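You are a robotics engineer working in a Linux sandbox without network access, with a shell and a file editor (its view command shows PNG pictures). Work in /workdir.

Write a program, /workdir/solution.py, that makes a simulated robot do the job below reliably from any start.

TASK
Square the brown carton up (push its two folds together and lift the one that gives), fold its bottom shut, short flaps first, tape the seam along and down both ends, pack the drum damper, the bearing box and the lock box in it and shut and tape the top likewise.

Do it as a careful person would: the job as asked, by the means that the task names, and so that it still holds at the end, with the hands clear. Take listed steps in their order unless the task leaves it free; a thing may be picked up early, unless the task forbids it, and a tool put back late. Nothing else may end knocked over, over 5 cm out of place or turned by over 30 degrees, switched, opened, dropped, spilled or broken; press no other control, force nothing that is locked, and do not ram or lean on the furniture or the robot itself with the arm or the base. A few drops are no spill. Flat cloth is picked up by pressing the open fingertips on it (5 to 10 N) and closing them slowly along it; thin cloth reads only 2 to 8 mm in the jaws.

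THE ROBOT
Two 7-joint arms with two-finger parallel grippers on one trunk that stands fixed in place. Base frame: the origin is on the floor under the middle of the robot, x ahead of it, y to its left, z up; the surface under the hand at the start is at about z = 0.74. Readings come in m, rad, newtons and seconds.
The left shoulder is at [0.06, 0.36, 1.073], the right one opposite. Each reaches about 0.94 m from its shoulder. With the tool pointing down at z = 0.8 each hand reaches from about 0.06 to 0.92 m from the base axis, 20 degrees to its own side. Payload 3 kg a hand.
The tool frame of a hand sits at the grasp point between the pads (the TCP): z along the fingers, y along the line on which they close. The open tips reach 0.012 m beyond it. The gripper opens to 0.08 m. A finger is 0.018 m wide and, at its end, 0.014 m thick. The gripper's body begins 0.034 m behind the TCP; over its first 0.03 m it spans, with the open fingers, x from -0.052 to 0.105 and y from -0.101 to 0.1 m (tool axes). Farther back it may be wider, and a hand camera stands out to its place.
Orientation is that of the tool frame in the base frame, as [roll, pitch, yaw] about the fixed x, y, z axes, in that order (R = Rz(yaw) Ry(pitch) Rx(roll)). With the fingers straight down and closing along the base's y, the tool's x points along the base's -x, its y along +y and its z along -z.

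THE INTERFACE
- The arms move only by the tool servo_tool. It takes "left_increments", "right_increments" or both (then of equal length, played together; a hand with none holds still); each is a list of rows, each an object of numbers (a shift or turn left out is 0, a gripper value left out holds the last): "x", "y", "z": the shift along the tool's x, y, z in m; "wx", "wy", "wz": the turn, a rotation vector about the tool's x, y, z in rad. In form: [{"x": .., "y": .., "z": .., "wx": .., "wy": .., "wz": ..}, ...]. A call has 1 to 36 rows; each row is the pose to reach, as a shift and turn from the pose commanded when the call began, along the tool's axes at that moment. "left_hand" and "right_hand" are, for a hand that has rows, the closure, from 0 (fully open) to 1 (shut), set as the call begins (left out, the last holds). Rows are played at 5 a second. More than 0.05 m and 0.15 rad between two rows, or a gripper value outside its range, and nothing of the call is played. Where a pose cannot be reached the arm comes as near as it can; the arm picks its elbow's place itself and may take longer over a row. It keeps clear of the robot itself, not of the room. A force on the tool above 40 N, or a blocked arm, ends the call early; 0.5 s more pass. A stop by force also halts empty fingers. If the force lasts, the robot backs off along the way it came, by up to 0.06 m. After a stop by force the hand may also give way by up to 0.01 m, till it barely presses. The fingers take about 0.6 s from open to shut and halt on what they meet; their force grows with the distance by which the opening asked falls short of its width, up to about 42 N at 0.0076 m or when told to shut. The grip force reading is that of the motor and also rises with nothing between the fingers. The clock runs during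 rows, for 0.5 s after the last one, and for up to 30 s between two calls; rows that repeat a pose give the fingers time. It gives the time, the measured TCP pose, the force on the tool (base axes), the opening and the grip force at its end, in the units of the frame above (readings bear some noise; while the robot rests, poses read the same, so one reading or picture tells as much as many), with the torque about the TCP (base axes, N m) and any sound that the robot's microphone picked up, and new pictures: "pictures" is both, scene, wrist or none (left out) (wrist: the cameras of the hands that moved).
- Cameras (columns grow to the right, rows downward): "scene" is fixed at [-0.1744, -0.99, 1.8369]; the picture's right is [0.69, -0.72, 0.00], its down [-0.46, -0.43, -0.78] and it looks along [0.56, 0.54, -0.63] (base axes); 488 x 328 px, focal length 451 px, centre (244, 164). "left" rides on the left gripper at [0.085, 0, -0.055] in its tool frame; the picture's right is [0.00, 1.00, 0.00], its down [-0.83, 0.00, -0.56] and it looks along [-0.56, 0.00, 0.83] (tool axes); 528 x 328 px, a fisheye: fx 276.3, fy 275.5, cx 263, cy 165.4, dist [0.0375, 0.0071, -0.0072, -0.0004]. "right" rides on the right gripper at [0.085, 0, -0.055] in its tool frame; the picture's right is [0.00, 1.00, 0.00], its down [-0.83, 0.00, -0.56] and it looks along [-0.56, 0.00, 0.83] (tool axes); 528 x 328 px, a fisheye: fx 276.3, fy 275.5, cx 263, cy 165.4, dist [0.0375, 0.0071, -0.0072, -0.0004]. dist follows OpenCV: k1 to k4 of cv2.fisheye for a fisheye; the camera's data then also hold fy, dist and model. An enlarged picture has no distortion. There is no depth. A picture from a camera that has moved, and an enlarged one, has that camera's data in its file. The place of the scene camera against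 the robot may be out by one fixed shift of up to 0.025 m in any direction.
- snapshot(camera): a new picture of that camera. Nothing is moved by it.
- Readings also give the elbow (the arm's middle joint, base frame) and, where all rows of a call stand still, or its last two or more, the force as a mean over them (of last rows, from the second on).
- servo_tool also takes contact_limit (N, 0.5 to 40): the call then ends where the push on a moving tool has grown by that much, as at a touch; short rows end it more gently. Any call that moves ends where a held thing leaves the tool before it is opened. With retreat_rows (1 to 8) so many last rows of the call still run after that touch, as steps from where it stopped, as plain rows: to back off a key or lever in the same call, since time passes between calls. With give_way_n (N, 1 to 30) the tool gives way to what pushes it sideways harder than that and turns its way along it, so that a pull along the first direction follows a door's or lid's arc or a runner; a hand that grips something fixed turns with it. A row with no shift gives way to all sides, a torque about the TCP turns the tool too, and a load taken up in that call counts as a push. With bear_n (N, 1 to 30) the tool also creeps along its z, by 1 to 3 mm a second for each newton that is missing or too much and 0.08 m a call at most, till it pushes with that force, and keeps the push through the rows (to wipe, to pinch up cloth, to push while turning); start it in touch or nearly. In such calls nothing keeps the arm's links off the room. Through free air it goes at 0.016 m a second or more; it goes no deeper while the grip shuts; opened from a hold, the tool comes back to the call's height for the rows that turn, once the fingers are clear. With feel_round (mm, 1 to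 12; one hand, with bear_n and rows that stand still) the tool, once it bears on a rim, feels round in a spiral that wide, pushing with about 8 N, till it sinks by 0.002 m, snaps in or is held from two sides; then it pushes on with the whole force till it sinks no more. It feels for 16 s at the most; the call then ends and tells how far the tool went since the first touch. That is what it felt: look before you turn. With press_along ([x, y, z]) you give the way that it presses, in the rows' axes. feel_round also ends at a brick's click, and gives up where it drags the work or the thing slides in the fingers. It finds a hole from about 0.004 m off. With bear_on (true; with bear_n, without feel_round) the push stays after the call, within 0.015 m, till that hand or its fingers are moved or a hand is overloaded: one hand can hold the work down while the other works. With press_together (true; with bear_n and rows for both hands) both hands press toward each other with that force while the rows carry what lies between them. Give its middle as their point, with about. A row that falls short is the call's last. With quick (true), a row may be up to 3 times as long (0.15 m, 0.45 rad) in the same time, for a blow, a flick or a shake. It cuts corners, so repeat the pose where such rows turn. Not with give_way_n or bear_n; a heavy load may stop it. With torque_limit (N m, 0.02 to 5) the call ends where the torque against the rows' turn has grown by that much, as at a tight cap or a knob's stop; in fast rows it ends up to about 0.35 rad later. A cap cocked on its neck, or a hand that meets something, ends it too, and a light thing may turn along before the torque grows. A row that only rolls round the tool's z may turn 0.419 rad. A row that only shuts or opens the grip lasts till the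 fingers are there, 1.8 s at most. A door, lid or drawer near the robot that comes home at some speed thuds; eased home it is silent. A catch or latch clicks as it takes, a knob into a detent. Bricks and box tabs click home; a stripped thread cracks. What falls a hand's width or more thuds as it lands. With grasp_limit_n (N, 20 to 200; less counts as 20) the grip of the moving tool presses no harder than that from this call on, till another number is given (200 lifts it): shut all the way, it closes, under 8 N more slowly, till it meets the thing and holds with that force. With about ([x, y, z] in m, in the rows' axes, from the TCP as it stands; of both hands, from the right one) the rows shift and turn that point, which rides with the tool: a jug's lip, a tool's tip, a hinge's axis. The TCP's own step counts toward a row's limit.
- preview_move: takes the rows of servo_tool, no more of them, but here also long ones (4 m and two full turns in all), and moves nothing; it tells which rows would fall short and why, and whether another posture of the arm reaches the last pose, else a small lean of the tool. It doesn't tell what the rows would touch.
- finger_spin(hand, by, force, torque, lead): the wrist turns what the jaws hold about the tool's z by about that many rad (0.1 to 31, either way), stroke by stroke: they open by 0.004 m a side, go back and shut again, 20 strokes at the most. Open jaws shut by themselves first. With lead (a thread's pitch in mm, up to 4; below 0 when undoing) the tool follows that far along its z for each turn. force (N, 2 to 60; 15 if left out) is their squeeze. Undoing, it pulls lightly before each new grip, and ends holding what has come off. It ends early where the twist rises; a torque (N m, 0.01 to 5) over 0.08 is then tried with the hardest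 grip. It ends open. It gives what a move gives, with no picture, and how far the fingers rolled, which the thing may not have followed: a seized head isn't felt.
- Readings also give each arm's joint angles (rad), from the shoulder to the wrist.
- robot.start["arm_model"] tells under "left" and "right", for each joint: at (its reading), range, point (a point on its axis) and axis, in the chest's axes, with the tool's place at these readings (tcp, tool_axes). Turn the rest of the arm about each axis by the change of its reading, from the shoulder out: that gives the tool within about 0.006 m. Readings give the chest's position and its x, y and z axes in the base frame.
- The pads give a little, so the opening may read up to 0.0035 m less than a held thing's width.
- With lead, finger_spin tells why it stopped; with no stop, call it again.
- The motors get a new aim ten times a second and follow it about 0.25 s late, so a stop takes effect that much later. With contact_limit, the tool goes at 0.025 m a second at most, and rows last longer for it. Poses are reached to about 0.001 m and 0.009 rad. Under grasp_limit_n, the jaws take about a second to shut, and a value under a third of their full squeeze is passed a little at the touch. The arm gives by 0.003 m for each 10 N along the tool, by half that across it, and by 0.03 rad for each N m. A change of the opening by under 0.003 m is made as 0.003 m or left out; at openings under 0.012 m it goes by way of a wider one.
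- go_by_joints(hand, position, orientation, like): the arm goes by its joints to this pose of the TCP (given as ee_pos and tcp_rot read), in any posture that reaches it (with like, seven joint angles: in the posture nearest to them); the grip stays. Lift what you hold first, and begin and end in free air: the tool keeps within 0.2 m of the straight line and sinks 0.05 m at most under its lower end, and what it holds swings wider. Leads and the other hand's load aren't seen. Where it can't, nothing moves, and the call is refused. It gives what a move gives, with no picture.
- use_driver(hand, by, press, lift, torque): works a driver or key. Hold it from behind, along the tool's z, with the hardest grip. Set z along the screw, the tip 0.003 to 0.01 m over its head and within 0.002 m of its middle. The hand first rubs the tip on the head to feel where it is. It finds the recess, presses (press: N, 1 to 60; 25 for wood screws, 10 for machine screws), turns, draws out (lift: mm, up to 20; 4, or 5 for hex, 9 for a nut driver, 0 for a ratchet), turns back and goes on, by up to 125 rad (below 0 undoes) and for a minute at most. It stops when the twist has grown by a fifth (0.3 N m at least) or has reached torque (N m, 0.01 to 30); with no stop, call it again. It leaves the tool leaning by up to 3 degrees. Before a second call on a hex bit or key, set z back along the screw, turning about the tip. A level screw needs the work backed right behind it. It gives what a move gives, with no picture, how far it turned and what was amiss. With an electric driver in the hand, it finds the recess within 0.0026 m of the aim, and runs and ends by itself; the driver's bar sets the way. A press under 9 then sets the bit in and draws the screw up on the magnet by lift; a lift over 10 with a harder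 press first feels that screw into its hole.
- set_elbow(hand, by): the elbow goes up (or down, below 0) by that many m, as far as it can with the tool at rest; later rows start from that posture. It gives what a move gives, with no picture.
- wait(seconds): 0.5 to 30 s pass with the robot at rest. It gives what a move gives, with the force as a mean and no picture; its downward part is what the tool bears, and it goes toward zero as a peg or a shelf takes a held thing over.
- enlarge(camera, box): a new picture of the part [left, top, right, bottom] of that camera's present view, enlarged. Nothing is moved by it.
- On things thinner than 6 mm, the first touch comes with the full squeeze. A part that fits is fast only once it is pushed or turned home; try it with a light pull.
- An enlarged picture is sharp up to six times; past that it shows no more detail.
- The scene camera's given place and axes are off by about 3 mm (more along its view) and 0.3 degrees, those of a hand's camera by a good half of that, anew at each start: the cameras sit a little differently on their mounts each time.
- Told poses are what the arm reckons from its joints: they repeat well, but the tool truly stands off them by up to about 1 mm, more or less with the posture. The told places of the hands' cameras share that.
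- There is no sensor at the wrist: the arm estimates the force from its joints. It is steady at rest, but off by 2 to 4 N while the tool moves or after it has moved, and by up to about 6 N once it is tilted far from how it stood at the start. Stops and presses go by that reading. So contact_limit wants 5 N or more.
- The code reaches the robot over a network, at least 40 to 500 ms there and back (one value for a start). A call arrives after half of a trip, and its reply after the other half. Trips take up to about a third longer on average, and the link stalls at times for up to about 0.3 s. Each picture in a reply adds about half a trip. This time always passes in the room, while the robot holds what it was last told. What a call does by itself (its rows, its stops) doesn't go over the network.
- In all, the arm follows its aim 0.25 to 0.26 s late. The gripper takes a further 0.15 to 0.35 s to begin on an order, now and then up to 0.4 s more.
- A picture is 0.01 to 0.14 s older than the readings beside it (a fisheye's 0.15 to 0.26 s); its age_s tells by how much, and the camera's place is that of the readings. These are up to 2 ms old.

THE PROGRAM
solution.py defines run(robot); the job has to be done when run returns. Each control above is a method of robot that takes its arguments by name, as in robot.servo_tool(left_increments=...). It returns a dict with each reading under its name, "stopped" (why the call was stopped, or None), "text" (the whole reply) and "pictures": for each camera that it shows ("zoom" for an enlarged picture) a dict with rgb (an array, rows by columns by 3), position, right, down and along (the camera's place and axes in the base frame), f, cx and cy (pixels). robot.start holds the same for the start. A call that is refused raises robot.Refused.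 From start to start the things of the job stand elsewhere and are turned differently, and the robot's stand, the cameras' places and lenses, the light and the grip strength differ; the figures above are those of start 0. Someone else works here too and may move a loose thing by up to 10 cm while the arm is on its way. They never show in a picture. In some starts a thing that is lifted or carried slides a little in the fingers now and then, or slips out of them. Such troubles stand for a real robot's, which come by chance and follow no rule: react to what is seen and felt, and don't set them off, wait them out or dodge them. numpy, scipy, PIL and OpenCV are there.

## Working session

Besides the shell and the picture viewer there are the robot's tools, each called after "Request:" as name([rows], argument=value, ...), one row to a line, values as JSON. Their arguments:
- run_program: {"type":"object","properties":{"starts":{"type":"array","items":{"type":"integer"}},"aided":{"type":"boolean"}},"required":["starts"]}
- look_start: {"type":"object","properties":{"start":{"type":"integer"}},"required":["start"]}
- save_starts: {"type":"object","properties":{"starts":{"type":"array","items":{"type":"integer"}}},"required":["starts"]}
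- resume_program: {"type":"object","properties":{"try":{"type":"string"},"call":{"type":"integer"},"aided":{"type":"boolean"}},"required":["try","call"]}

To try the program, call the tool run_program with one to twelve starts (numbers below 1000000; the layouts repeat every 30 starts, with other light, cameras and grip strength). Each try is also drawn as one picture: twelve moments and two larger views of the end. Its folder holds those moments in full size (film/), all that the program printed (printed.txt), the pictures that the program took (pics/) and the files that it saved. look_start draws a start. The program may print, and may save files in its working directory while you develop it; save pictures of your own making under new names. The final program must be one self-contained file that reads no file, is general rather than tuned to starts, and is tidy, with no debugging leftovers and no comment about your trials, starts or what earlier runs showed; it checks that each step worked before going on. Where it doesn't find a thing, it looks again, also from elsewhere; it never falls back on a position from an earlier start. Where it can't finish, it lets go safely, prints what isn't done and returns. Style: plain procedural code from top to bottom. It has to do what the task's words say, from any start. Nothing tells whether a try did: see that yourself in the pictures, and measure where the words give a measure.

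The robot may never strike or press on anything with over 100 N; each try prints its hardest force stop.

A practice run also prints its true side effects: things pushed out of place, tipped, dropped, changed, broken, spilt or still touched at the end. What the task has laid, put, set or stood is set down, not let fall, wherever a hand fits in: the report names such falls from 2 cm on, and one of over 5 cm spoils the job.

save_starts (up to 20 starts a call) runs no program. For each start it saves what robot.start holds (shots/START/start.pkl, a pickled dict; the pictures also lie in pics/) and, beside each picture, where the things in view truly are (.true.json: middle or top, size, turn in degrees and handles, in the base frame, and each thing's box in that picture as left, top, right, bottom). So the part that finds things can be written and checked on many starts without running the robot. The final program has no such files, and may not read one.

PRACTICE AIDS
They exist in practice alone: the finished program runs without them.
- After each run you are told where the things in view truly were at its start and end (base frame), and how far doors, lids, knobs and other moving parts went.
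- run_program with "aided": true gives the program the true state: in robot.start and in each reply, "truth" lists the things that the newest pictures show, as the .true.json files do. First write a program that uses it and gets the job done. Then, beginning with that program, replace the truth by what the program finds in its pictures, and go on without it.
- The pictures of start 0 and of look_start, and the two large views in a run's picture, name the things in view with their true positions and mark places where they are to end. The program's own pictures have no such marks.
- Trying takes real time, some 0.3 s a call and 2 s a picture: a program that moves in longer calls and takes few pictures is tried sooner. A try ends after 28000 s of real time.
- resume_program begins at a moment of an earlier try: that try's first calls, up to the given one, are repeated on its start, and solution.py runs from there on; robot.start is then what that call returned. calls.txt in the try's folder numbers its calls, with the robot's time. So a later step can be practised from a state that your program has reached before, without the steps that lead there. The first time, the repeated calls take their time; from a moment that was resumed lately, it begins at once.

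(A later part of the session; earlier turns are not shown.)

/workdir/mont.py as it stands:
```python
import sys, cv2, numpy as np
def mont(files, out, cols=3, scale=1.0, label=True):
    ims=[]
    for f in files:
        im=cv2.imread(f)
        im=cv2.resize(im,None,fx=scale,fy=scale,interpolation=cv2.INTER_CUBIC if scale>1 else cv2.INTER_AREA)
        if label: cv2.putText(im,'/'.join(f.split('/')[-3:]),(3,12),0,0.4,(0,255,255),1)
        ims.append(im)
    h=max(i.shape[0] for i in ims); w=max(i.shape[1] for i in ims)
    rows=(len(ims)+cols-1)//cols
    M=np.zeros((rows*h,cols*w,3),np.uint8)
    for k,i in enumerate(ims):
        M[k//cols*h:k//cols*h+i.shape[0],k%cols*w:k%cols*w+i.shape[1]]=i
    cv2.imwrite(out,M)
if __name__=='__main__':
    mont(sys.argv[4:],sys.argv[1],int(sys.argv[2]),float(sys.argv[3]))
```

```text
truly, parts that move: brown carton back bottom flap turns from 90 (shut) to 0 (open) degrees: 0 at the start, -0.8 to 90 on the way, 90 at the end; brown carton right bottom flap turns from 90 (shut) to 0 (open) degrees: -0 at the start, -0 to 114.7 on the way, 89.7 at the end; brown carton back wall turns from 90 (shut) to 0 (open) degrees: 178 at the start, 45 to 178 on the way, 90.8 at the end; brown carton right wall turns from 90 (shut) to 0 (open) degrees: 2 at the start, 2 to 135 on the way, 89.2 at the end; brown carton right top flap turns from 90 (shut) to 0 (open) degrees: -0 at the start, -0 to 90 on the way, 89.9 at the end; brown carton back top flap turns from 90 (shut) to 0 (open) degrees: 0 at the start, -129.2 to 90.3 on the way, 90 at the end; brown carton front bottom flap turns from 90 (shut) to 0 (open) degrees: 0 at the start, 0 to 90.3 on the way, 90 at the end; brown carton left bottom flap turns from 90 (shut) to 0 (open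) degrees: 0 at the start, 0 to 113.8 on the way, 89.7 at the end
The carton is packed and taped at the bottom and the top.

start 2044: the program ran to its end; ended at 780 s after 380 calls; force stops 0; side effects: drum damper was let fall 3 cm into its place; bearing box was let fall 2 cm into its place; picture: runs/090_start2044/film.png
truly, at the start (base frame, m): brown carton middle [0.695, -0.17, 0.742], turned -105.0 degrees; drum damper middle [0.747, 0.044, 0.753], turned -24.0 degrees; brown carton inside top [0.652, -0.158, 0.818], turned -105.0 degrees; bearing box middle [0.67, 0.167, 0.752], turned -118.0 degrees; lock box middle [0.835, 0.206, 0.759], turned -10.0 degrees; brown carton back bottom flap middle [0.572, -0.292, 0.751], turned to 0.0 degrees (shut 90.0, open 0.0); brown carton back wall middle [0.658, -0.315, 0.751], turned to 178.0 degrees (shut 90.0, open 0.0); brown carton back top flap middle [0.744, -0.337, 0.751], turned to 0.0 degrees (shut 90.0, open 0.0); brown carton front bottom flap middle [0.609, -0.147, 0.742], turned to 0.0 degrees (shut 90.0, open 0.0); brown carton left bottom flap middle [0.621, -0.119, 0.748], turned to 0.0 degrees (shut 90.0, open 0.0); brown carton left wall middle [0.703, -0.14, 0.748], turned to 2.0 degrees (shut 90.0, open 0.0); brown carton front top flap middle [0.781, -0.192, 0.742], turned to 0.0 degrees (shut 90.0, open 0.0); brown carton left top flap middle [0.785, -0.162, 0.748], turned to 0.0 degrees (shut 90.0, open 0.0); red tape gun middle [0.785, -0.529, 0.769], turned -2.0 degrees
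truly, at the end (base frame, m): brown carton middle [0.658, -0.003, 0.792], turned -3.0 degrees; brown carton back top flap middle [0.658, -0.119, 0.843], turned to 89.8 degrees (shut 90.0, open 0.0); brown carton front top flap middle [0.656, -0.041, 0.843], turned to 90.2 degrees (shut 90.0, open 0.0); brown carton left top flap middle [0.589, -0.076, 0.839], turned to 89.9 degrees (shut 90.0, open 0.0); brown carton back wall middle [0.657, -0.157, 0.792], turned to 92.3 degrees (shut 90.0, open 0.0); brown carton right top flap middle [0.726, -0.085, 0.839], turned to 89.9 degrees (shut 90.0, open 0.0); brown carton left wall middle [0.55, -0.075, 0.792], turned to 87.7 degrees (shut 90.0, open 0.0); brown carton right wall middle [0.764, -0.085, 0.792], turned to 87.7 degrees (shut 90.0, open 0.0)
truly, parts that move: brown carton back bottom flap turns from 90 (shut) to 0 (open) degrees: 0 at the start, -0.1 to 90.3 on the way, 90 at the end; brown carton back wall turns from 90 (shut) to 0 (open) degrees: 178 at the start, 45 to 178 on the way, 92.3 at the end; brown carton back top flap turns from 90 (shut) to 0 (open) degrees: 0 at the start, -133.3 to 90.1 on the way, 89.8 at the end; brown carton front bottom flap turns from 90 (shut) to 0 (open) degrees: 0 at the start, 0 to 90.3 on the way, 90 at the end; brown carton left bottom flap turns from 90 (shut) to 0 (open) degrees: 0 at the start, 0 to 117.7 on the way, 89.7 at the end; brown carton left wall turns from 90 (shut) to 0 (open) degrees: 2 at the start, 2 to 135 on the way, 87.7 at the end; brown carton front top flap turns from 90 (shut) to 0 (open) degrees: 0 at the start, -127.9 to 90.3 on the way, 90.2 at the end; brown carton left top flap turns from 90 (shut) to 0 (open) degrees: 0 at the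 start, 0 to 90 on the way, 89.9 at the end
The carton is packed and taped at the bottom and the top.

start 2045: the program ran to its end; ended at 808 s after 397 calls; force stops 0; side effects: drum damper was let fall 3 cm into its place; bearing box was let fall 4 cm into its place; picture: runs/090_start2045/film.png
truly, at the start (base frame, m): brown carton middle [0.701, -0.161, 0.742], turned -85.0 degrees; drum damper middle [0.727, 0.02, 0.753], turned -15.0 degrees; brown carton inside top [0.656, -0.165, 0.818], turned -85.0 degrees; bearing box middle [0.594, 0.165, 0.752], turned -99.0 degrees; lock box middle [0.716, 0.246, 0.759], turned 17.0 degrees; brown carton back bottom flap middle [0.626, -0.318, 0.751], turned to 0.0 degrees (shut 90.0, open 0.0); brown carton back wall middle [0.714, -0.31, 0.751], turned to 178.0 degrees (shut 90.0, open 0.0); brown carton front bottom flap middle [0.612, -0.169, 0.742], turned to 0.0 degrees (shut 90.0, open 0.0); brown carton back top flap middle [0.803, -0.303, 0.751], turned to 0.0 degrees (shut 90.0, open 0.0); brown carton left bottom flap middle [0.614, -0.138, 0.748], turned to 0.0 degrees (shut 90.0, open 0.0); red tape gun middle [0.769, -0.51, 0.769], turned 25.0 degrees; brown carton left wall middle [0.698, -0.131, 0.748], turned to 2.0 degrees (shut 90.0, open 0.0); brown carton front top flap middle [0.789, -0.153, 0.742], turned to 0.0 degrees (shut 90.0, open 0.0); brown carton left top flap middle [0.783, -0.124, 0.748], turned to 0.0 degrees (shut 90.0, open 0.0)
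truly, at the end (base frame, m): brown carton middle [0.659, -0.001, 0.792], turned -1.0 degrees; brown carton front top flap middle [0.659, -0.039, 0.843], turned to 90.2 degrees (shut 90.0, open 0.0); brown carton back top flap middle [0.664, -0.116, 0.843], turned to 89.8 degrees (shut 90.0, open 0.0); brown carton left top flap middle [0.592, -0.075, 0.839], turned to 89.9 degrees (shut 90.0, open 0.0); brown carton back wall middle [0.663, -0.154, 0.792], turned to 92.4 degrees (shut 90.0, open 0.0); brown carton right top flap middle [0.73, -0.08, 0.839], turned to 89.9 degrees (shut 90.0, open 0.0); brown carton left wall middle [0.554, -0.076, 0.792], turned to 87.6 degrees (shut 90.0, open 0.0); brown carton right wall middle [0.768, -0.079, 0.792], turned to 87.6 degrees (shut 90.0, open 0.0); red tape gun middle [0.771, -0.505, 0.769], turned 27.0 degrees
truly, parts that move: brown carton back bottom flap turns from 90 (shut) to 0 (open) degrees: 0 at the start, 0 to 90 on the way, 90 at the end; brown carton back wall turns from 90 (shut) to 0 (open) degrees: 178 at the start, 45 to 178 on the way, 92.4 at the end; brown carton front bottom flap turns from 90 (shut) to 0 (open) degrees: 0 at the start, 0 to 90.3 on the way, 90 at the end; brown carton back top flap turns from 90 (shut) to 0 (open) degrees: 0 at the start, -131.1 to 90.2 on the way, 89.8 at the end; brown carton left bottom flap turns from 90 (shut) to 0 (open) degrees: 0 at the start, 0 to 117.8 on the way, 89.7 at the end; brown carton left wall turns from 90 (shut) to 0 (open) degrees: 2 at the start, 2 to 135 on the way, 87.6 at the end; brown carton front top flap turns from 90 (shut) to 0 (open) degrees: 0 at the start, -131.2 to 90.3 on the way, 90.2 at the end; brown carton left top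 flap turns from 90 (shut) to 0 (open) degrees: 0 at the start, 0 to 90 on the way, 89.9 at the end
The carton is packed and taped at the bottom and the top.
```

```bash
cd /workdir; python3 v/verify.py 090 v/a.png 2034 2035 2036 2037 2038 2039 && python3 v/verify.py 090 v/b.png 2040 2041 2042 2043 2044 2045 && python3 v/verify2.py 090 v/c.png $(seq 2034 2045) >/dev/null
```

```text
2034 2 ['230_left.png', '565_left.png']
2035 2 ['242_left.png', '450_left.png']
2036 2 ['229_left.png', '439_left.png']
2037 2 ['228_left.png', '437_left.png']
2038 3 ['235_left.png', '334_left.png', '540_left.png']
2039 2 ['226_left.png', '432_left.png']
2040 2 ['296_left.png', '506_left.png']
2041 2 ['258_left.png', '465_left.png']
2042 2 ['238_left.png', '449_left.png']
2043 2 ['229_left.png', '436_left.png']
2044 2 ['213_left.png', '422_left.png']
2045 2 ['231_left.png', '441_left.png']
```

View /workdir/v/a.png

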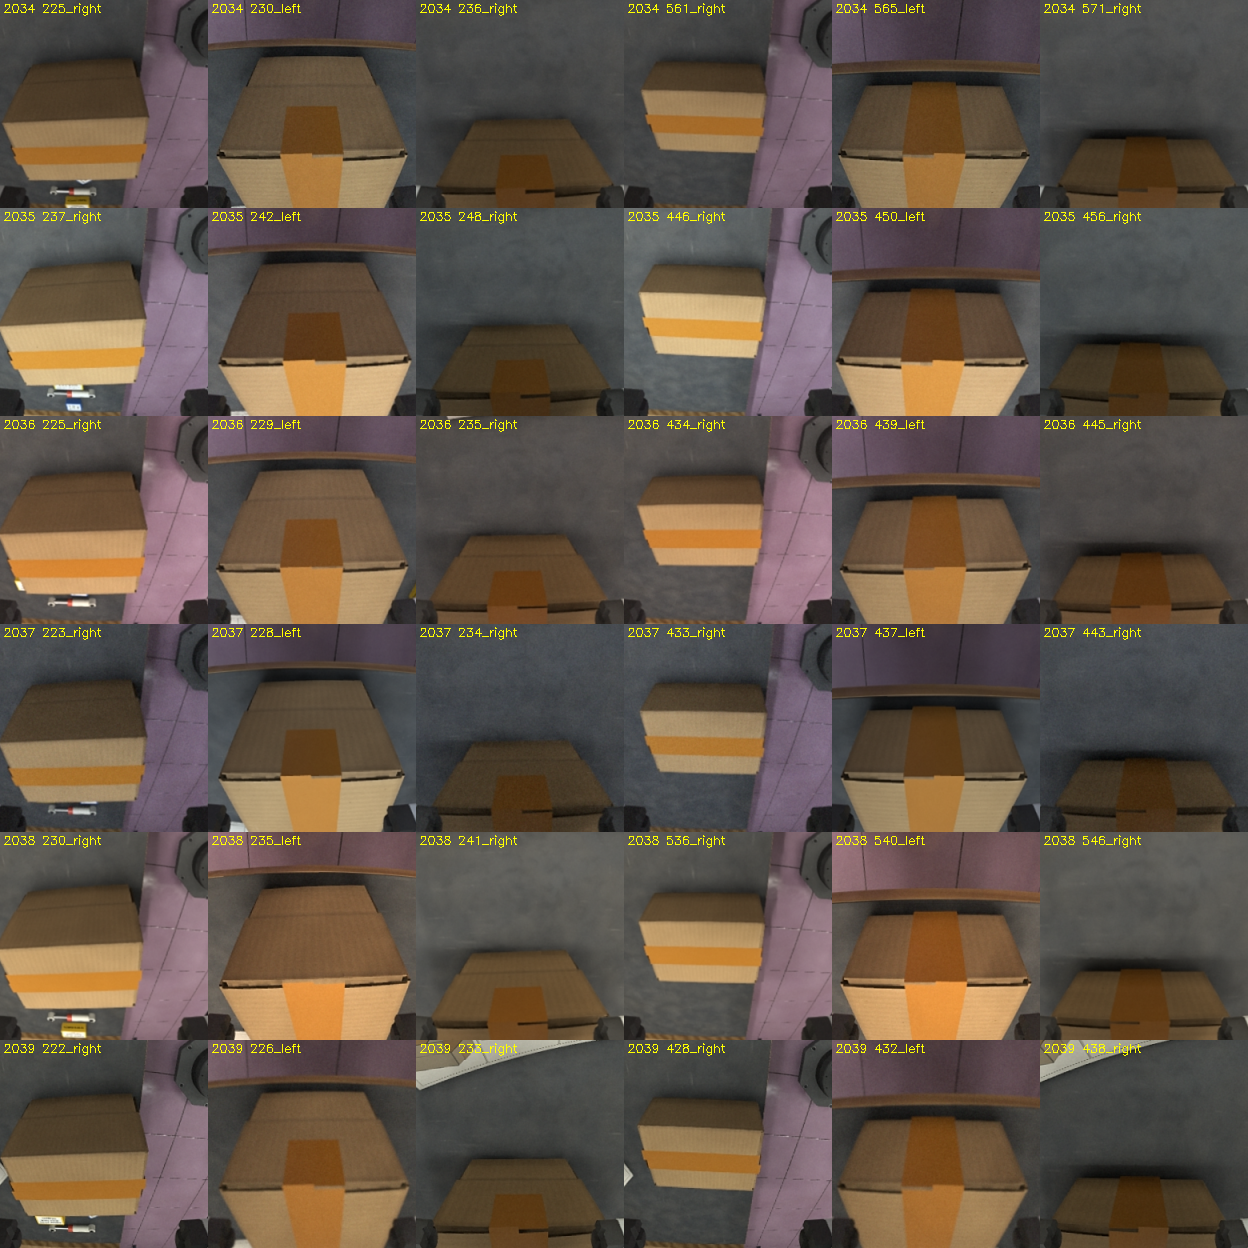

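View /workdir/v/b.png

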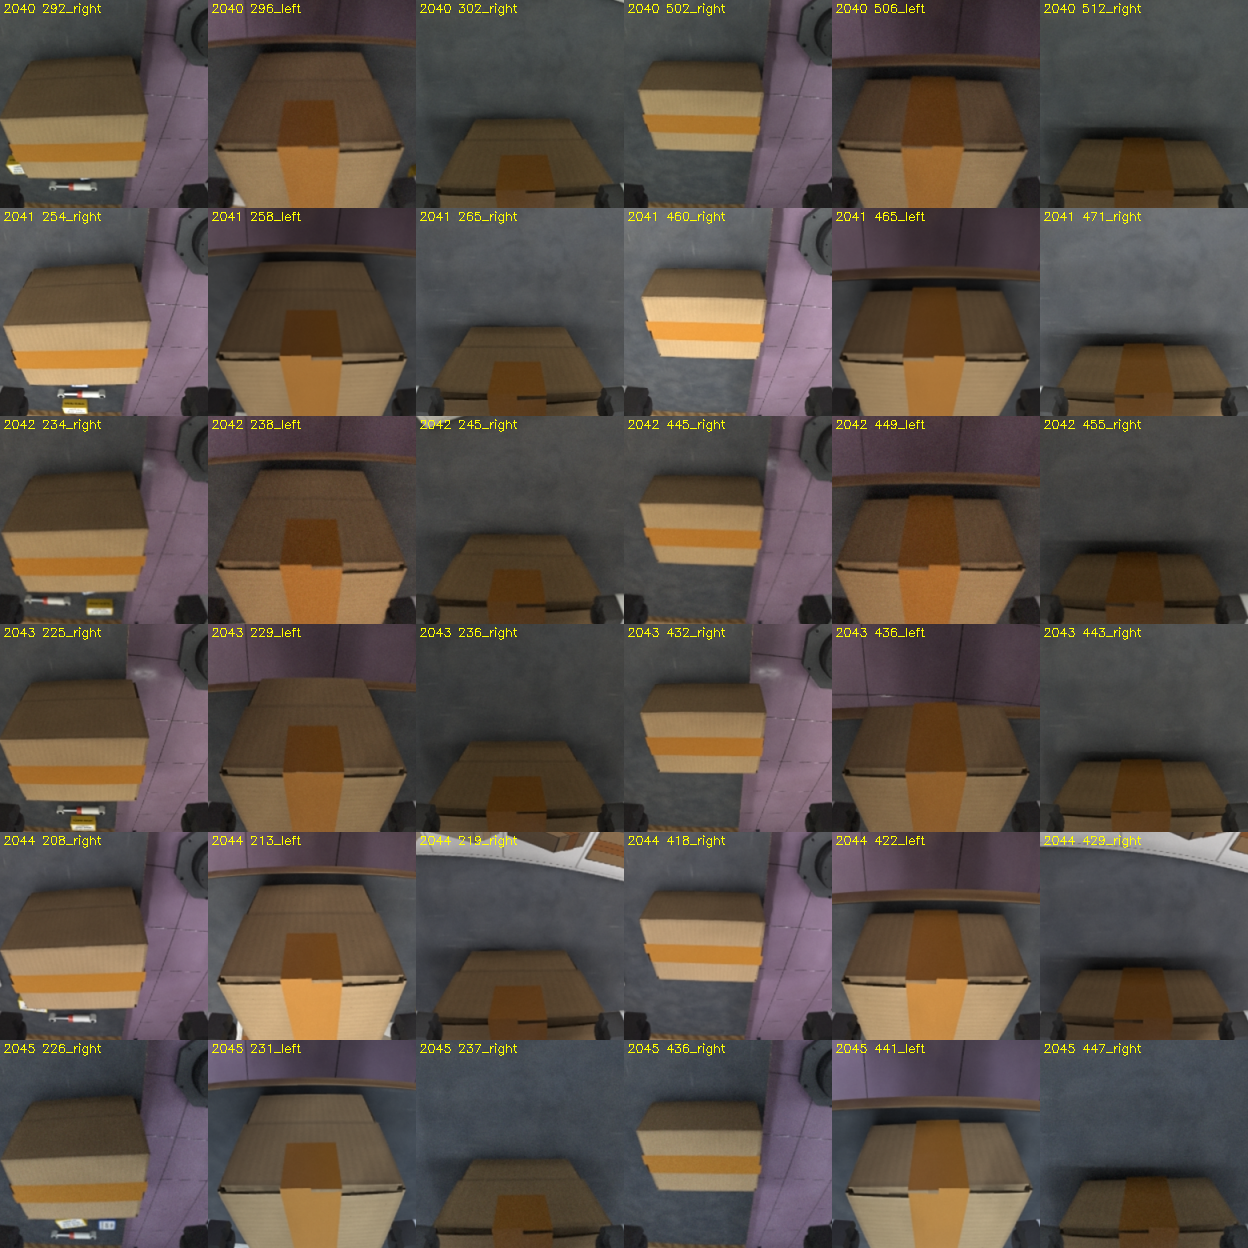

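View /workdir/v/c.png

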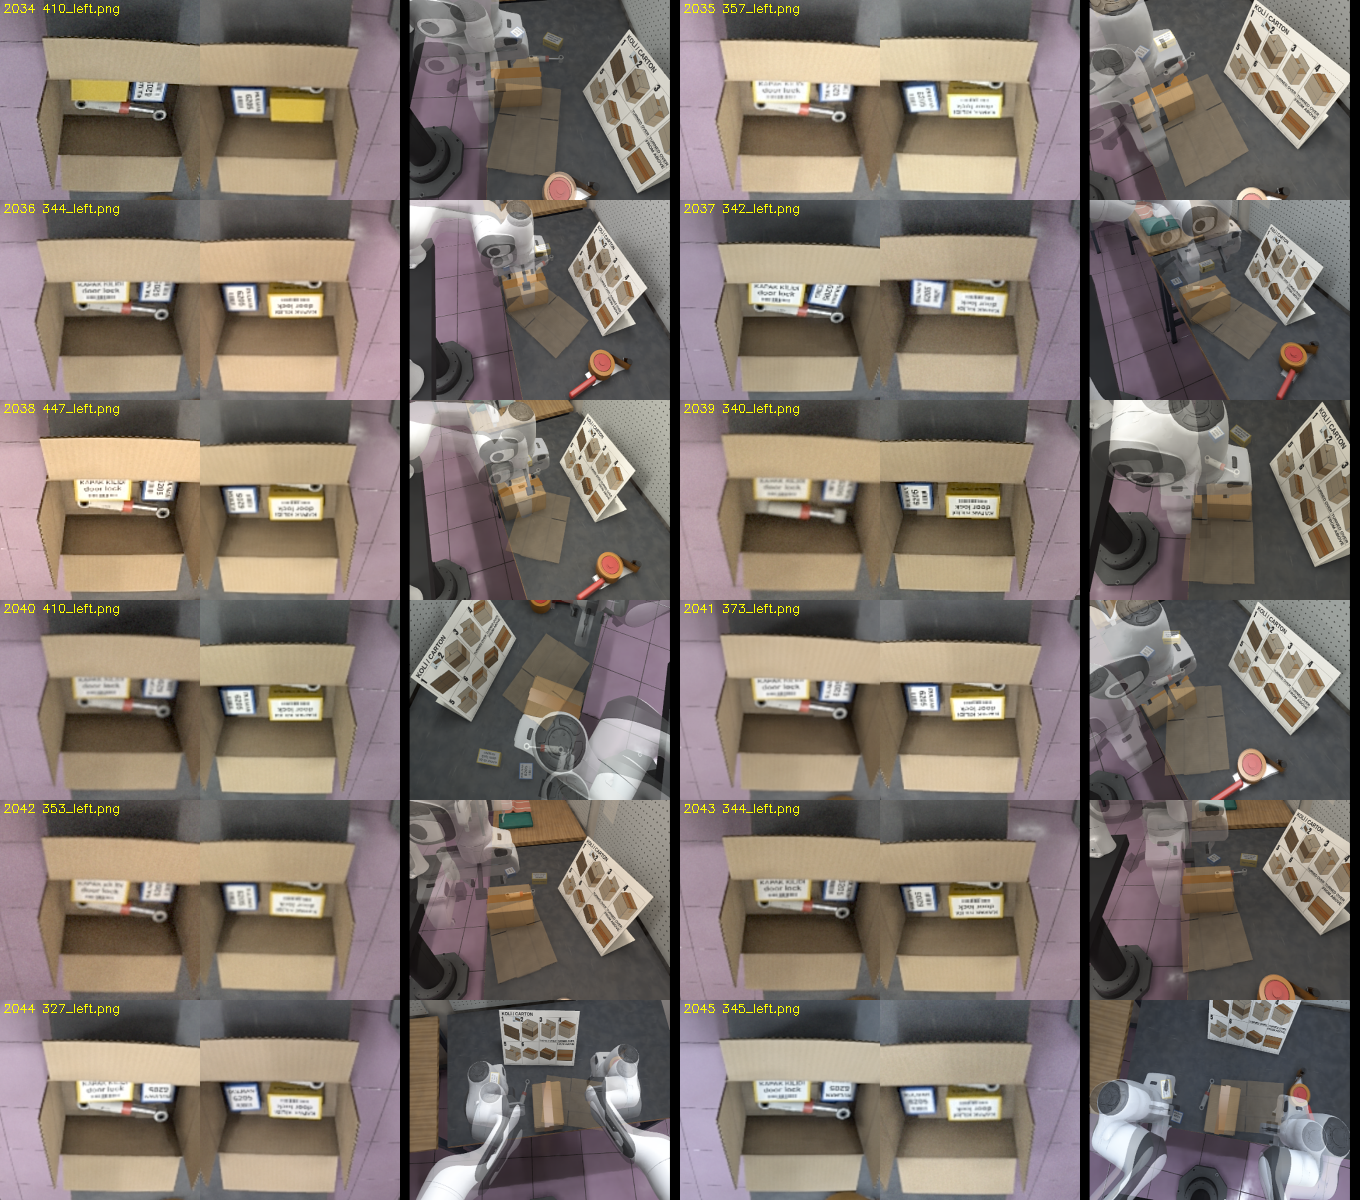

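```bash
cd /workdir && python3 mont.py v/a.png 4 0.7 $(ls runs/090_start2038/pics/*.png | awk -F/ '{split($4,a,"_"); if (a[1]>326 && a[1]<345) print}'); cmp solution.py final_v4.py && echo clean
```

```text
clean
```

View /workdir/v/a.png

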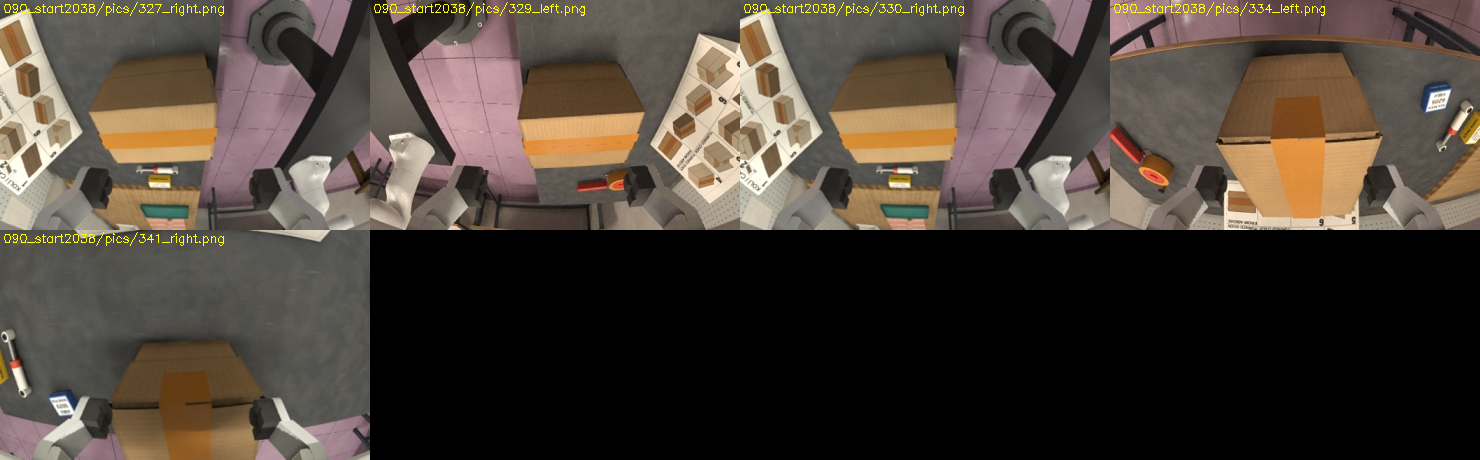

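Request:
run_program(starts=[2046,2047,2048,2049,2050,2051,2052,2053,2054,2055,2056,2057])

```text
start 2046: the program ran to its end; ended at 759 s after 393 calls; force stops 0; side effects: drum damper was let fall 3 cm into its place; bearing box was let fall 3 cm into its place; picture: runs/091_start2046/film.png
truly, at the start (base frame, m): brown carton middle [0.692, -0.172, 0.742], turned -63.0 degrees; drum damper middle [0.761, 0.059, 0.753], turned -41.0 degrees; brown carton inside top [0.653, -0.192, 0.818], turned -63.0 degrees; bearing box middle [0.61, 0.147, 0.752], turned -84.0 degrees; lock box middle [0.791, 0.185, 0.759], turned -11.0 degrees; brown carton front bottom flap middle [0.613, -0.212, 0.742], turned to 0.0 degrees (shut 90.0, open 0.0); brown carton left bottom flap middle [0.603, -0.183, 0.748], turned to 0.0 degrees (shut 90.0, open 0.0); brown carton back bottom flap middle [0.68, -0.346, 0.751], turned to 0.0 degrees (shut 90.0, open 0.0); brown carton left wall middle [0.679, -0.145, 0.748], turned to 2.0 degrees (shut 90.0, open 0.0); brown carton back wall middle [0.759, -0.306, 0.751], turned to 178.0 degrees (shut 90.0, open 0.0); brown carton left top flap middle [0.755, -0.107, 0.748], turned to 0.0 degrees (shut 90.0, open 0.0); brown carton front top flap middle [0.772, -0.133, 0.742], turned to 0.0 degrees (shut 90.0, open 0.0); red tape gun middle [0.762, -0.5, 0.769], turned 6.0 degrees; brown carton back top flap middle [0.839, -0.267, 0.751], turned to 0.0 degrees (shut 90.0, open 0.0)
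truly, at the end (base frame, m): brown carton middle [0.662, 0.005, 0.792], turned -2.0 degrees; brown carton front top flap middle [0.661, -0.033, 0.843], turned to 90.2 degrees (shut 90.0, open 0.0); brown carton back top flap middle [0.663, -0.11, 0.843], turned to 90.0 degrees (shut 90.0, open 0.0); brown carton left top flap middle [0.593, -0.068, 0.839], turned to 89.8 degrees (shut 90.0, open 0.0); brown carton back wall middle [0.662, -0.148, 0.792], turned to 92.0 degrees (shut 90.0, open 0.0); brown carton right top flap middle [0.731, -0.075, 0.839], turned to 89.8 degrees (shut 90.0, open 0.0); brown carton left wall middle [0.555, -0.068, 0.792], turned to 88.0 degrees (shut 90.0, open 0.0); brown carton right wall middle [0.769, -0.075, 0.792], turned to 88.0 degrees (shut 90.0, open 0.0); red tape gun middle [0.764, -0.498, 0.769], turned 7.0 degrees
truly, parts that move: brown carton front bottom flap turns from 90 (shut) to 0 (open) degrees: 0 at the start, 0 to 90.3 on the way, 90 at the end; brown carton left bottom flap turns from 90 (shut) to 0 (open) degrees: 0 at the start, 0 to 119.9 on the way, 89.7 at the end; brown carton back bottom flap turns from 90 (shut) to 0 (open) degrees: 0 at the start, 0 to 90.3 on the way, 90 at the end; brown carton left wall turns from 90 (shut) to 0 (open) degrees: 2 at the start, 2 to 135 on the way, 88 at the end; brown carton back wall turns from 90 (shut) to 0 (open) degrees: 178 at the start, 45 to 178 on the way, 92 at the end; brown carton left top flap turns from 90 (shut) to 0 (open) degrees: 0 at the start, 0 to 90 on the way, 89.8 at the end; brown carton front top flap turns from 90 (shut) to 0 (open) degrees: 0 at the start, -131.9 to 90.3 on the way, 90.2 at the end; brown carton back top flap turns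 from 90 (shut) to 0 (open) degrees: 0 at the start, -129.4 to 90.3 on the way, 90 at the end
The carton is packed and taped at the bottom and the top.

start 2047: the program ran to its end; ended at 1000 s after 422 calls; force stops 0; side effects: bearing box was let fall 4 cm into its place; lock box was let fall 2 cm into its place; picture: runs/091_start2047/film.png
truly, at the start (base frame, m): brown carton middle [0.699, -0.174, 0.742], turned -110.0 degrees; drum damper middle [0.707, 0.069, 0.753], turned -24.0 degrees; brown carton inside top [0.657, -0.159, 0.818], turned -110.0 degrees; bearing box middle [0.623, 0.185, 0.752], turned -77.0 degrees; lock box middle [0.796, 0.164, 0.759], turned -8.0 degrees; brown carton back bottom flap middle [0.565, -0.285, 0.751], turned to 0.0 degrees (shut 90.0, open 0.0); brown carton right bottom flap middle [0.558, -0.315, 0.744], turned to -0.0 degrees (shut 90.0, open 0.0); brown carton back wall middle [0.648, -0.315, 0.751], turned to 178.0 degrees (shut 90.0, open 0.0); brown carton right wall middle [0.638, -0.344, 0.744], turned to 2.0 degrees (shut 90.0, open 0.0); brown carton front bottom flap middle [0.616, -0.144, 0.742], turned to 0.0 degrees (shut 90.0, open 0.0); brown carton right top flap middle [0.718, -0.372, 0.744], turned to -0.0 degrees (shut 90.0, open 0.0); brown carton back top flap middle [0.732, -0.345, 0.751], turned to 0.0 degrees (shut 90.0, open 0.0); brown carton left bottom flap middle [0.63, -0.117, 0.748], turned to 0.0 degrees (shut 90.0, open 0.0); brown carton left wall middle [0.71, -0.146, 0.748], turned to 2.0 degrees (shut 90.0, open 0.0); brown carton front top flap middle [0.783, -0.205, 0.742], turned to 0.0 degrees (shut 90.0, open 0.0); brown carton left top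 flap middle [0.789, -0.175, 0.748], turned to 0.0 degrees (shut 90.0, open 0.0)
truly, at the end (base frame, m): brown carton middle [0.657, -0.002, 0.792], turned -3.0 degrees; brown carton front top flap middle [0.655, -0.041, 0.843], turned to 90.1 degrees (shut 90.0, open 0.0); brown carton back top flap middle [0.657, -0.118, 0.843], turned to 89.8 degrees (shut 90.0, open 0.0); brown carton left top flap middle [0.588, -0.074, 0.839], turned to 89.8 degrees (shut 90.0, open 0.0); brown carton back wall middle [0.656, -0.156, 0.792], turned to 92.5 degrees (shut 90.0, open 0.0); brown carton right top flap middle [0.725, -0.084, 0.839], turned to 89.8 degrees (shut 90.0, open 0.0); brown carton left wall middle [0.549, -0.074, 0.792], turned to 87.5 degrees (shut 90.0, open 0.0); brown carton right wall middle [0.763, -0.085, 0.792], turned to 87.5 degrees (shut 90.0, open 0.0)
truly, parts that move: brown carton back bottom flap turns from 90 (shut) to 0 (open) degrees: 0 at the start, -0.2 to 90 on the way, 90 at the end; brown carton right bottom flap turns from 90 (shut) to 0 (open) degrees: -0 at the start, -0 to 119.2 on the way, 89.7 at the end; brown carton back wall turns from 90 (shut) to 0 (open) degrees: 178 at the start, 45 to 178 on the way, 92.5 at the end; brown carton right wall turns from 90 (shut) to 0 (open) degrees: 2 at the start, 2 to 135 on the way, 87.5 at the end; brown carton front bottom flap turns from 90 (shut) to 0 (open) degrees: 0 at the start, 0 to 90.3 on the way, 90 at the end; brown carton right top flap turns from 90 (shut) to 0 (open) degrees: -0 at the start, -0 to 90 on the way, 89.8 at the end; brown carton back top flap turns from 90 (shut) to 0 (open) degrees: 0 at the start, -133.3 to 90.3 on the way, 89.8 at the end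; brown carton left bottom flap turns from 90 (shut) to 0 (open) degrees: 0 at the start, 0 to 118.9 on the way, 89.7 at the end
The lock box slipped out of the fingers.
The carton is packed and taped at the bottom and the top.

start 2048: the program ran to its end; ended at 1075 s after 515 calls; force stops 0; side effects: drum damper was let fall 3 cm into its place; bearing box was let fall 4 cm into its place; lock box was let fall 2 cm into its place; picture: runs/091_start2048/film.png
truly, at the start (base frame, m): brown carton middle [0.707, -0.172, 0.742], turned -88.0 degrees; drum damper middle [0.737, 0.04, 0.753], turned -4.0 degrees; brown carton inside top [0.663, -0.173, 0.818], turned -88.0 degrees; bearing box middle [0.603, 0.171, 0.752], turned -49.0 degrees; lock box middle [0.724, 0.192, 0.759], turned -20.0 degrees; brown carton back bottom flap middle [0.623, -0.325, 0.751], turned to 0.0 degrees (shut 90.0, open 0.0); brown carton right bottom flap middle [0.628, -0.355, 0.744], turned to -0.0 degrees (shut 90.0, open 0.0); brown carton front bottom flap middle [0.618, -0.175, 0.742], turned to 0.0 degrees (shut 90.0, open 0.0); brown carton left bottom flap middle [0.622, -0.145, 0.748], turned to 0.0 degrees (shut 90.0, open 0.0); brown carton back wall middle [0.712, -0.322, 0.751], turned to 178.0 degrees (shut 90.0, open 0.0); brown carton right wall middle [0.713, -0.352, 0.744], turned to 2.0 degrees (shut 90.0, open 0.0); brown carton left wall middle [0.706, -0.142, 0.748], turned to 2.0 degrees (shut 90.0, open 0.0); brown carton back top flap middle [0.8, -0.319, 0.751], turned to 0.0 degrees (shut 90.0, open 0.0)
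truly, at the end (base frame, m): brown carton middle [0.665, -0.008, 0.792], turned -4.0 degrees; brown carton back top flap middle [0.664, -0.123, 0.843], turned to 89.9 degrees (shut 90.0, open 0.0); brown carton front top flap middle [0.663, -0.046, 0.843], turned to 90.2 degrees (shut 90.0, open 0.0); brown carton left top flap middle [0.595, -0.078, 0.839], turned to 89.8 degrees (shut 90.0, open 0.0); brown carton back wall middle [0.661, -0.161, 0.792], turned to 92.5 degrees (shut 90.0, open 0.0); brown carton right top flap middle [0.732, -0.09, 0.839], turned to 89.8 degrees (shut 90.0, open 0.0); brown carton left wall middle [0.557, -0.078, 0.792], turned to 87.5 degrees (shut 90.0, open 0.0); brown carton right wall middle [0.77, -0.092, 0.792], turned to 87.5 degrees (shut 90.0, open 0.0)
truly, parts that move: brown carton back bottom flap turns from 90 (shut) to 0 (open) degrees: 0 at the start, -0.3 to 90.2 on the way, 90 at the end; brown carton right bottom flap turns from 90 (shut) to 0 (open) degrees: -0 at the start, -0 to 119.7 on the way, 89.7 at the end; brown carton front bottom flap turns from 90 (shut) to 0 (open) degrees: 0 at the start, 0 to 90.3 on the way, 90 at the end; brown carton left bottom flap turns from 90 (shut) to 0 (open) degrees: 0 at the start, 0 to 117.6 on the way, 89.7 at the end; brown carton back wall turns from 90 (shut) to 0 (open) degrees: 178 at the start, 45 to 178 on the way, 92.5 at the end; brown carton right wall turns from 90 (shut) to 0 (open) degrees: 2 at the start, 2 to 135 on the way, 87.5 at the end; brown carton left wall turns from 90 (shut) to 0 (open) degrees: 2 at the start, 2 to 135 on the way, 87.5 at the end; brown carton back top flap turns from 90 (shut) to 0 (open) degrees: 0 at the start, -132.5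 to 90.2 on the way, 89.9 at the end
The bottom needs another strip.
The tape gun slipped out of the fingers.
The carton is packed and taped at the bottom and the top.

start 2049: the program ran to its end; ended at 875 s after 431 calls; force stops 0; side effects: drum damper was let fall 3 cm into its place; lock box was let fall 2 cm into its place; picture: runs/091_start2049/film.png
truly, at the start (base frame, m): brown carton middle [0.706, -0.126, 0.742], turned -93.0 degrees; drum damper middle [0.781, 0.052, 0.753], turned 9.0 degrees; brown carton inside top [0.661, -0.124, 0.818], turned -93.0 degrees; bearing box middle [0.628, 0.182, 0.752], turned -91.0 degrees; lock box middle [0.726, 0.237, 0.759], turned -10.0 degrees; brown carton back bottom flap middle [0.61, -0.272, 0.751], turned to 0.0 degrees (shut 90.0, open 0.0); brown carton back wall middle [0.699, -0.276, 0.751], turned to 178.0 degrees (shut 90.0, open 0.0); brown carton front bottom flap middle [0.617, -0.122, 0.742], turned to 0.0 degrees (shut 90.0, open 0.0); brown carton left bottom flap middle [0.622, -0.092, 0.748], turned to 0.0 degrees (shut 90.0, open 0.0); brown carton left wall middle [0.707, -0.096, 0.748], turned to 2.0 degrees (shut 90.0, open 0.0); brown carton back top flap middle [0.788, -0.28, 0.751], turned to 0.0 degrees (shut 90.0, open 0.0); brown carton front top flap middle [0.794, -0.13, 0.742], turned to 0.0 degrees (shut 90.0, open 0.0); brown carton left top flap middle [0.792, -0.1, 0.748], turned to 0.0 degrees (shut 90.0, open 0.0); red tape gun middle [0.79, -0.542, 0.769], turned -11.0 degrees
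truly, at the end (base frame, m): brown carton middle [0.66, -0.003, 0.792], turned -2.0 degrees; brown carton back top flap middle [0.658, -0.119, 0.843], turned to 89.9 degrees (shut 90.0, open 0.0); brown carton front top flap middle [0.659, -0.041, 0.843], turned to 90.2 degrees (shut 90.0, open 0.0); brown carton left top flap middle [0.59, -0.077, 0.839], turned to 89.9 degrees (shut 90.0, open 0.0); brown carton back wall middle [0.657, -0.157, 0.792], turned to 90.8 degrees (shut 90.0, open 0.0); brown carton right top flap middle [0.727, -0.083, 0.839], turned to 89.9 degrees (shut 90.0, open 0.0); brown carton left wall middle [0.552, -0.077, 0.792], turned to 89.2 degrees (shut 90.0, open 0.0); brown carton right wall middle [0.765, -0.084, 0.792], turned to 89.2 degrees (shut 90.0, open 0.0)
truly, parts that move: brown carton back bottom flap turns from 90 (shut) to 0 (open) degrees: 0 at the start, -0.1 to 90.2 on the way, 90 at the end; brown carton back wall turns from 90 (shut) to 0 (open) degrees: 178 at the start, 45 to 178 on the way, 90.8 at the end; brown carton front bottom flap turns from 90 (shut) to 0 (open) degrees: 0 at the start, 0 to 90.3 on the way, 90 at the end; brown carton left bottom flap turns from 90 (shut) to 0 (open) degrees: 0 at the start, 0 to 117.9 on the way, 89.7 at the end; brown carton left wall turns from 90 (shut) to 0 (open) degrees: 2 at the start, 2 to 135 on the way, 89.2 at the end; brown carton back top flap turns from 90 (shut) to 0 (open) degrees: 0 at the start, -131.2 to 90.3 on the way, 89.9 at the end; brown carton front top flap turns from 90 (shut) to 0 (open) degrees: 0 at the start, -130.6 to 90.3 on the way, 90.2 at the end; brown carton left top flap turns from 90 (shut) to 0 (open) degrees: 0 at the start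, 0 to 90 on the way, 89.9 at the end
The tape gun slipped out of the fingers.
The carton is packed and taped at the bottom and the top.

start 2050: the program ran to its end; ended at 764 s after 398 calls; force stops 0; side effects: drum damper was let fall 2 cm into its place; bearing box was let fall 3 cm into its place; picture: runs/091_start2050/film.png
truly, at the start (base frame, m): brown carton middle [0.722, -0.097, 0.742], turned -112.0 degrees; drum damper middle [0.742, 0.062, 0.753], turned -6.0 degrees; brown carton inside top [0.68, -0.08, 0.818], turned -112.0 degrees; bearing box middle [0.603, 0.097, 0.752], turned -89.0 degrees; lock box middle [0.688, 0.233, 0.759], turned -33.0 degrees; brown carton back bottom flap middle [0.582, -0.201, 0.751], turned to 0.0 degrees (shut 90.0, open 0.0); brown carton back wall middle [0.664, -0.235, 0.751], turned to 178.0 degrees (shut 90.0, open 0.0); brown carton right bottom flap middle [0.574, -0.231, 0.744], turned to -0.0 degrees (shut 90.0, open 0.0); brown carton right wall middle [0.653, -0.263, 0.744], turned to 2.0 degrees (shut 90.0, open 0.0); brown carton back top flap middle [0.747, -0.269, 0.751], turned to 0.0 degrees (shut 90.0, open 0.0); brown carton right top flap middle [0.732, -0.295, 0.744], turned to -0.0 degrees (shut 90.0, open 0.0); brown carton front bottom flap middle [0.639, -0.063, 0.742], turned to 0.0 degrees (shut 90.0, open 0.0); brown carton left bottom flap middle [0.655, -0.037, 0.748], turned to 0.0 degrees (shut 90.0, open 0.0); brown carton left wall middle [0.733, -0.069, 0.748], turned to 2.0 degrees (shut 90.0, open 0.0); brown carton front top flap middle [0.804, -0.131, 0.742], turned to 0.0 degrees (shut 90.0, open 0.0); brown carton left top flap middle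 [0.812, -0.101, 0.748], turned to 0.0 degrees (shut 90.0, open 0.0)
truly, at the end (base frame, m): brown carton middle [0.661, -0.005, 0.792], turned -5.0 degrees; brown carton back top flap middle [0.658, -0.121, 0.843], turned to 90.0 degrees (shut 90.0, open 0.0); brown carton front top flap middle [0.658, -0.043, 0.843], turned to 90.2 degrees (shut 90.0, open 0.0); brown carton left top flap middle [0.59, -0.075, 0.839], turned to 89.9 degrees (shut 90.0, open 0.0); brown carton back wall middle [0.655, -0.159, 0.792], turned to 92.5 degrees (shut 90.0, open 0.0); brown carton right top flap middle [0.727, -0.089, 0.839], turned to 89.9 degrees (shut 90.0, open 0.0); brown carton left wall middle [0.552, -0.074, 0.792], turned to 87.5 degrees (shut 90.0, open 0.0); brown carton right wall middle [0.765, -0.091, 0.792], turned to 87.5 degrees (shut 90.0, open 0.0)
truly, parts that move: brown carton back bottom flap turns from 90 (shut) to 0 (open) degrees: 0 at the start, -0.1 to 90.1 on the way, 90 at the end; brown carton back wall turns from 90 (shut) to 0 (open) degrees: 178 at the start, 45.1 to 178 on the way, 92.5 at the end; brown carton right bottom flap turns from 90 (shut) to 0 (open) degrees: -0 at the start, -0 to 118 on the way, 89.7 at the end; brown carton right wall turns from 90 (shut) to 0 (open) degrees: 2 at the start, 2 to 134.9 on the way, 87.5 at the end; brown carton back top flap turns from 90 (shut) to 0 (open) degrees: 0 at the start, -131 to 90.3 on the way, 90 at the end; brown carton right top flap turns from 90 (shut) to 0 (open) degrees: -0 at the start, -0 to 90 on the way, 89.9 at the end; brown carton front bottom flap turns from 90 (shut) to 0 (open) degrees: 0 at the start, 0 to 90.3 on the way, 90 at the end; brown carton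 left bottom flap turns from 90 (shut) to 0 (open) degrees: 0 at the start, 0 to 118.8 on the way, 89.7 at the end
The carton is packed and taped at the bottom and the top.

start 2051: the program ran to its end; ended at 1026 s after 533 calls; force stops 0; side effects: drum damper was let fall 3 cm into its place; bearing box was let fall 3 cm into its place; lock box was let fall 2 cm into its place; picture: runs/091_start2051/film.png
truly, at the start (base frame, m): drum damper middle [0.785, 0.017, 0.753], turned -6.0 degrees; brown carton inside top [0.675, -0.143, 0.818], turned -111.0 degrees; bearing box middle [0.704, 0.188, 0.752], turned -74.0 degrees; lock box middle [0.861, 0.111, 0.759], turned -16.0 degrees; brown carton back bottom flap middle [0.581, -0.268, 0.751], turned to 0.0 degrees (shut 90.0, open 0.0); brown carton right bottom flap middle [0.574, -0.298, 0.744], turned to -0.0 degrees (shut 90.0, open 0.0); brown carton back wall middle [0.664, -0.299, 0.751], turned to 178.0 degrees (shut 90.0, open 0.0); brown carton right wall middle [0.654, -0.328, 0.744], turned to 2.0 degrees (shut 90.0, open 0.0); brown carton front bottom flap middle [0.634, -0.128, 0.742], turned to 0.0 degrees (shut 90.0, open 0.0); brown carton back top flap middle [0.747, -0.331, 0.751], turned to 0.0 degrees (shut 90.0, open 0.0); brown carton right top flap middle [0.733, -0.357, 0.744], turned to -0.0 degrees (shut 90.0, open 0.0); brown carton left bottom flap middle [0.648, -0.101, 0.748], turned to 0.0 degrees (shut 90.0, open 0.0); brown carton left wall middle [0.728, -0.131, 0.748], turned to 2.0 degrees (shut 90.0, open 0.0); brown carton front top flap middle [0.8, -0.19, 0.742], turned to 0.0 degrees (shut 90.0, open 0.0); brown carton left top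 flap middle [0.807, -0.161, 0.748], turned to 0.0 degrees (shut 90.0, open 0.0)
truly, at the end (base frame, m): brown carton middle [0.655, 0.022, 0.792], turned -1.0 degrees; brown carton front top flap middle [0.655, -0.016, 0.843], turned to 90.1 degrees (shut 90.0, open 0.0); brown carton back top flap middle [0.659, -0.094, 0.843], turned to 89.9 degrees (shut 90.0, open 0.0); brown carton left top flap middle [0.588, -0.053, 0.839], turned to 89.8 degrees (shut 90.0, open 0.0); brown carton back wall middle [0.659, -0.132, 0.792], turned to 92.1 degrees (shut 90.0, open 0.0); brown carton right top flap middle [0.726, -0.057, 0.839], turned to 89.8 degrees (shut 90.0, open 0.0); brown carton left wall middle [0.55, -0.054, 0.792], turned to 87.9 degrees (shut 90.0, open 0.0); brown carton right wall middle [0.764, -0.057, 0.792], turned to 87.9 degrees (shut 90.0, open 0.0)
truly, parts that move: brown carton back bottom flap turns from 90 (shut) to 0 (open) degrees: 0 at the start, 0 to 90.1 on the way, 90 at the end; brown carton right bottom flap turns from 90 (shut) to 0 (open) degrees: -0 at the start, -0 to 118.3 on the way, 89.7 at the end; brown carton back wall turns from 90 (shut) to 0 (open) degrees: 178 at the start, 45 to 178 on the way, 92.1 at the end; brown carton right wall turns from 90 (shut) to 0 (open) degrees: 2 at the start, 2 to 135 on the way, 87.9 at the end; brown carton front bottom flap turns from 90 (shut) to 0 (open) degrees: 0 at the start, 0 to 90.3 on the way, 90 at the end; brown carton back top flap turns from 90 (shut) to 0 (open) degrees: 0 at the start, -128.6 to 90.1 on the way, 89.9 at the end; brown carton right top flap turns from 90 (shut) to 0 (open) degrees: -0 at the start, -0 to 90 on the way, 89.8 at the end; brown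 carton left bottom flap turns from 90 (shut) to 0 (open) degrees: 0 at the start, 0 to 117.8 on the way, 89.7 at the end
The bottom needs another strip.
The carton is packed and taped at the bottom and the top.

start 2052: the program ran to its end; ended at 934 s after 422 calls; force stops 0; side effects: bearing box was let fall 3 cm into its place; picture: runs/091_start2052/film.png
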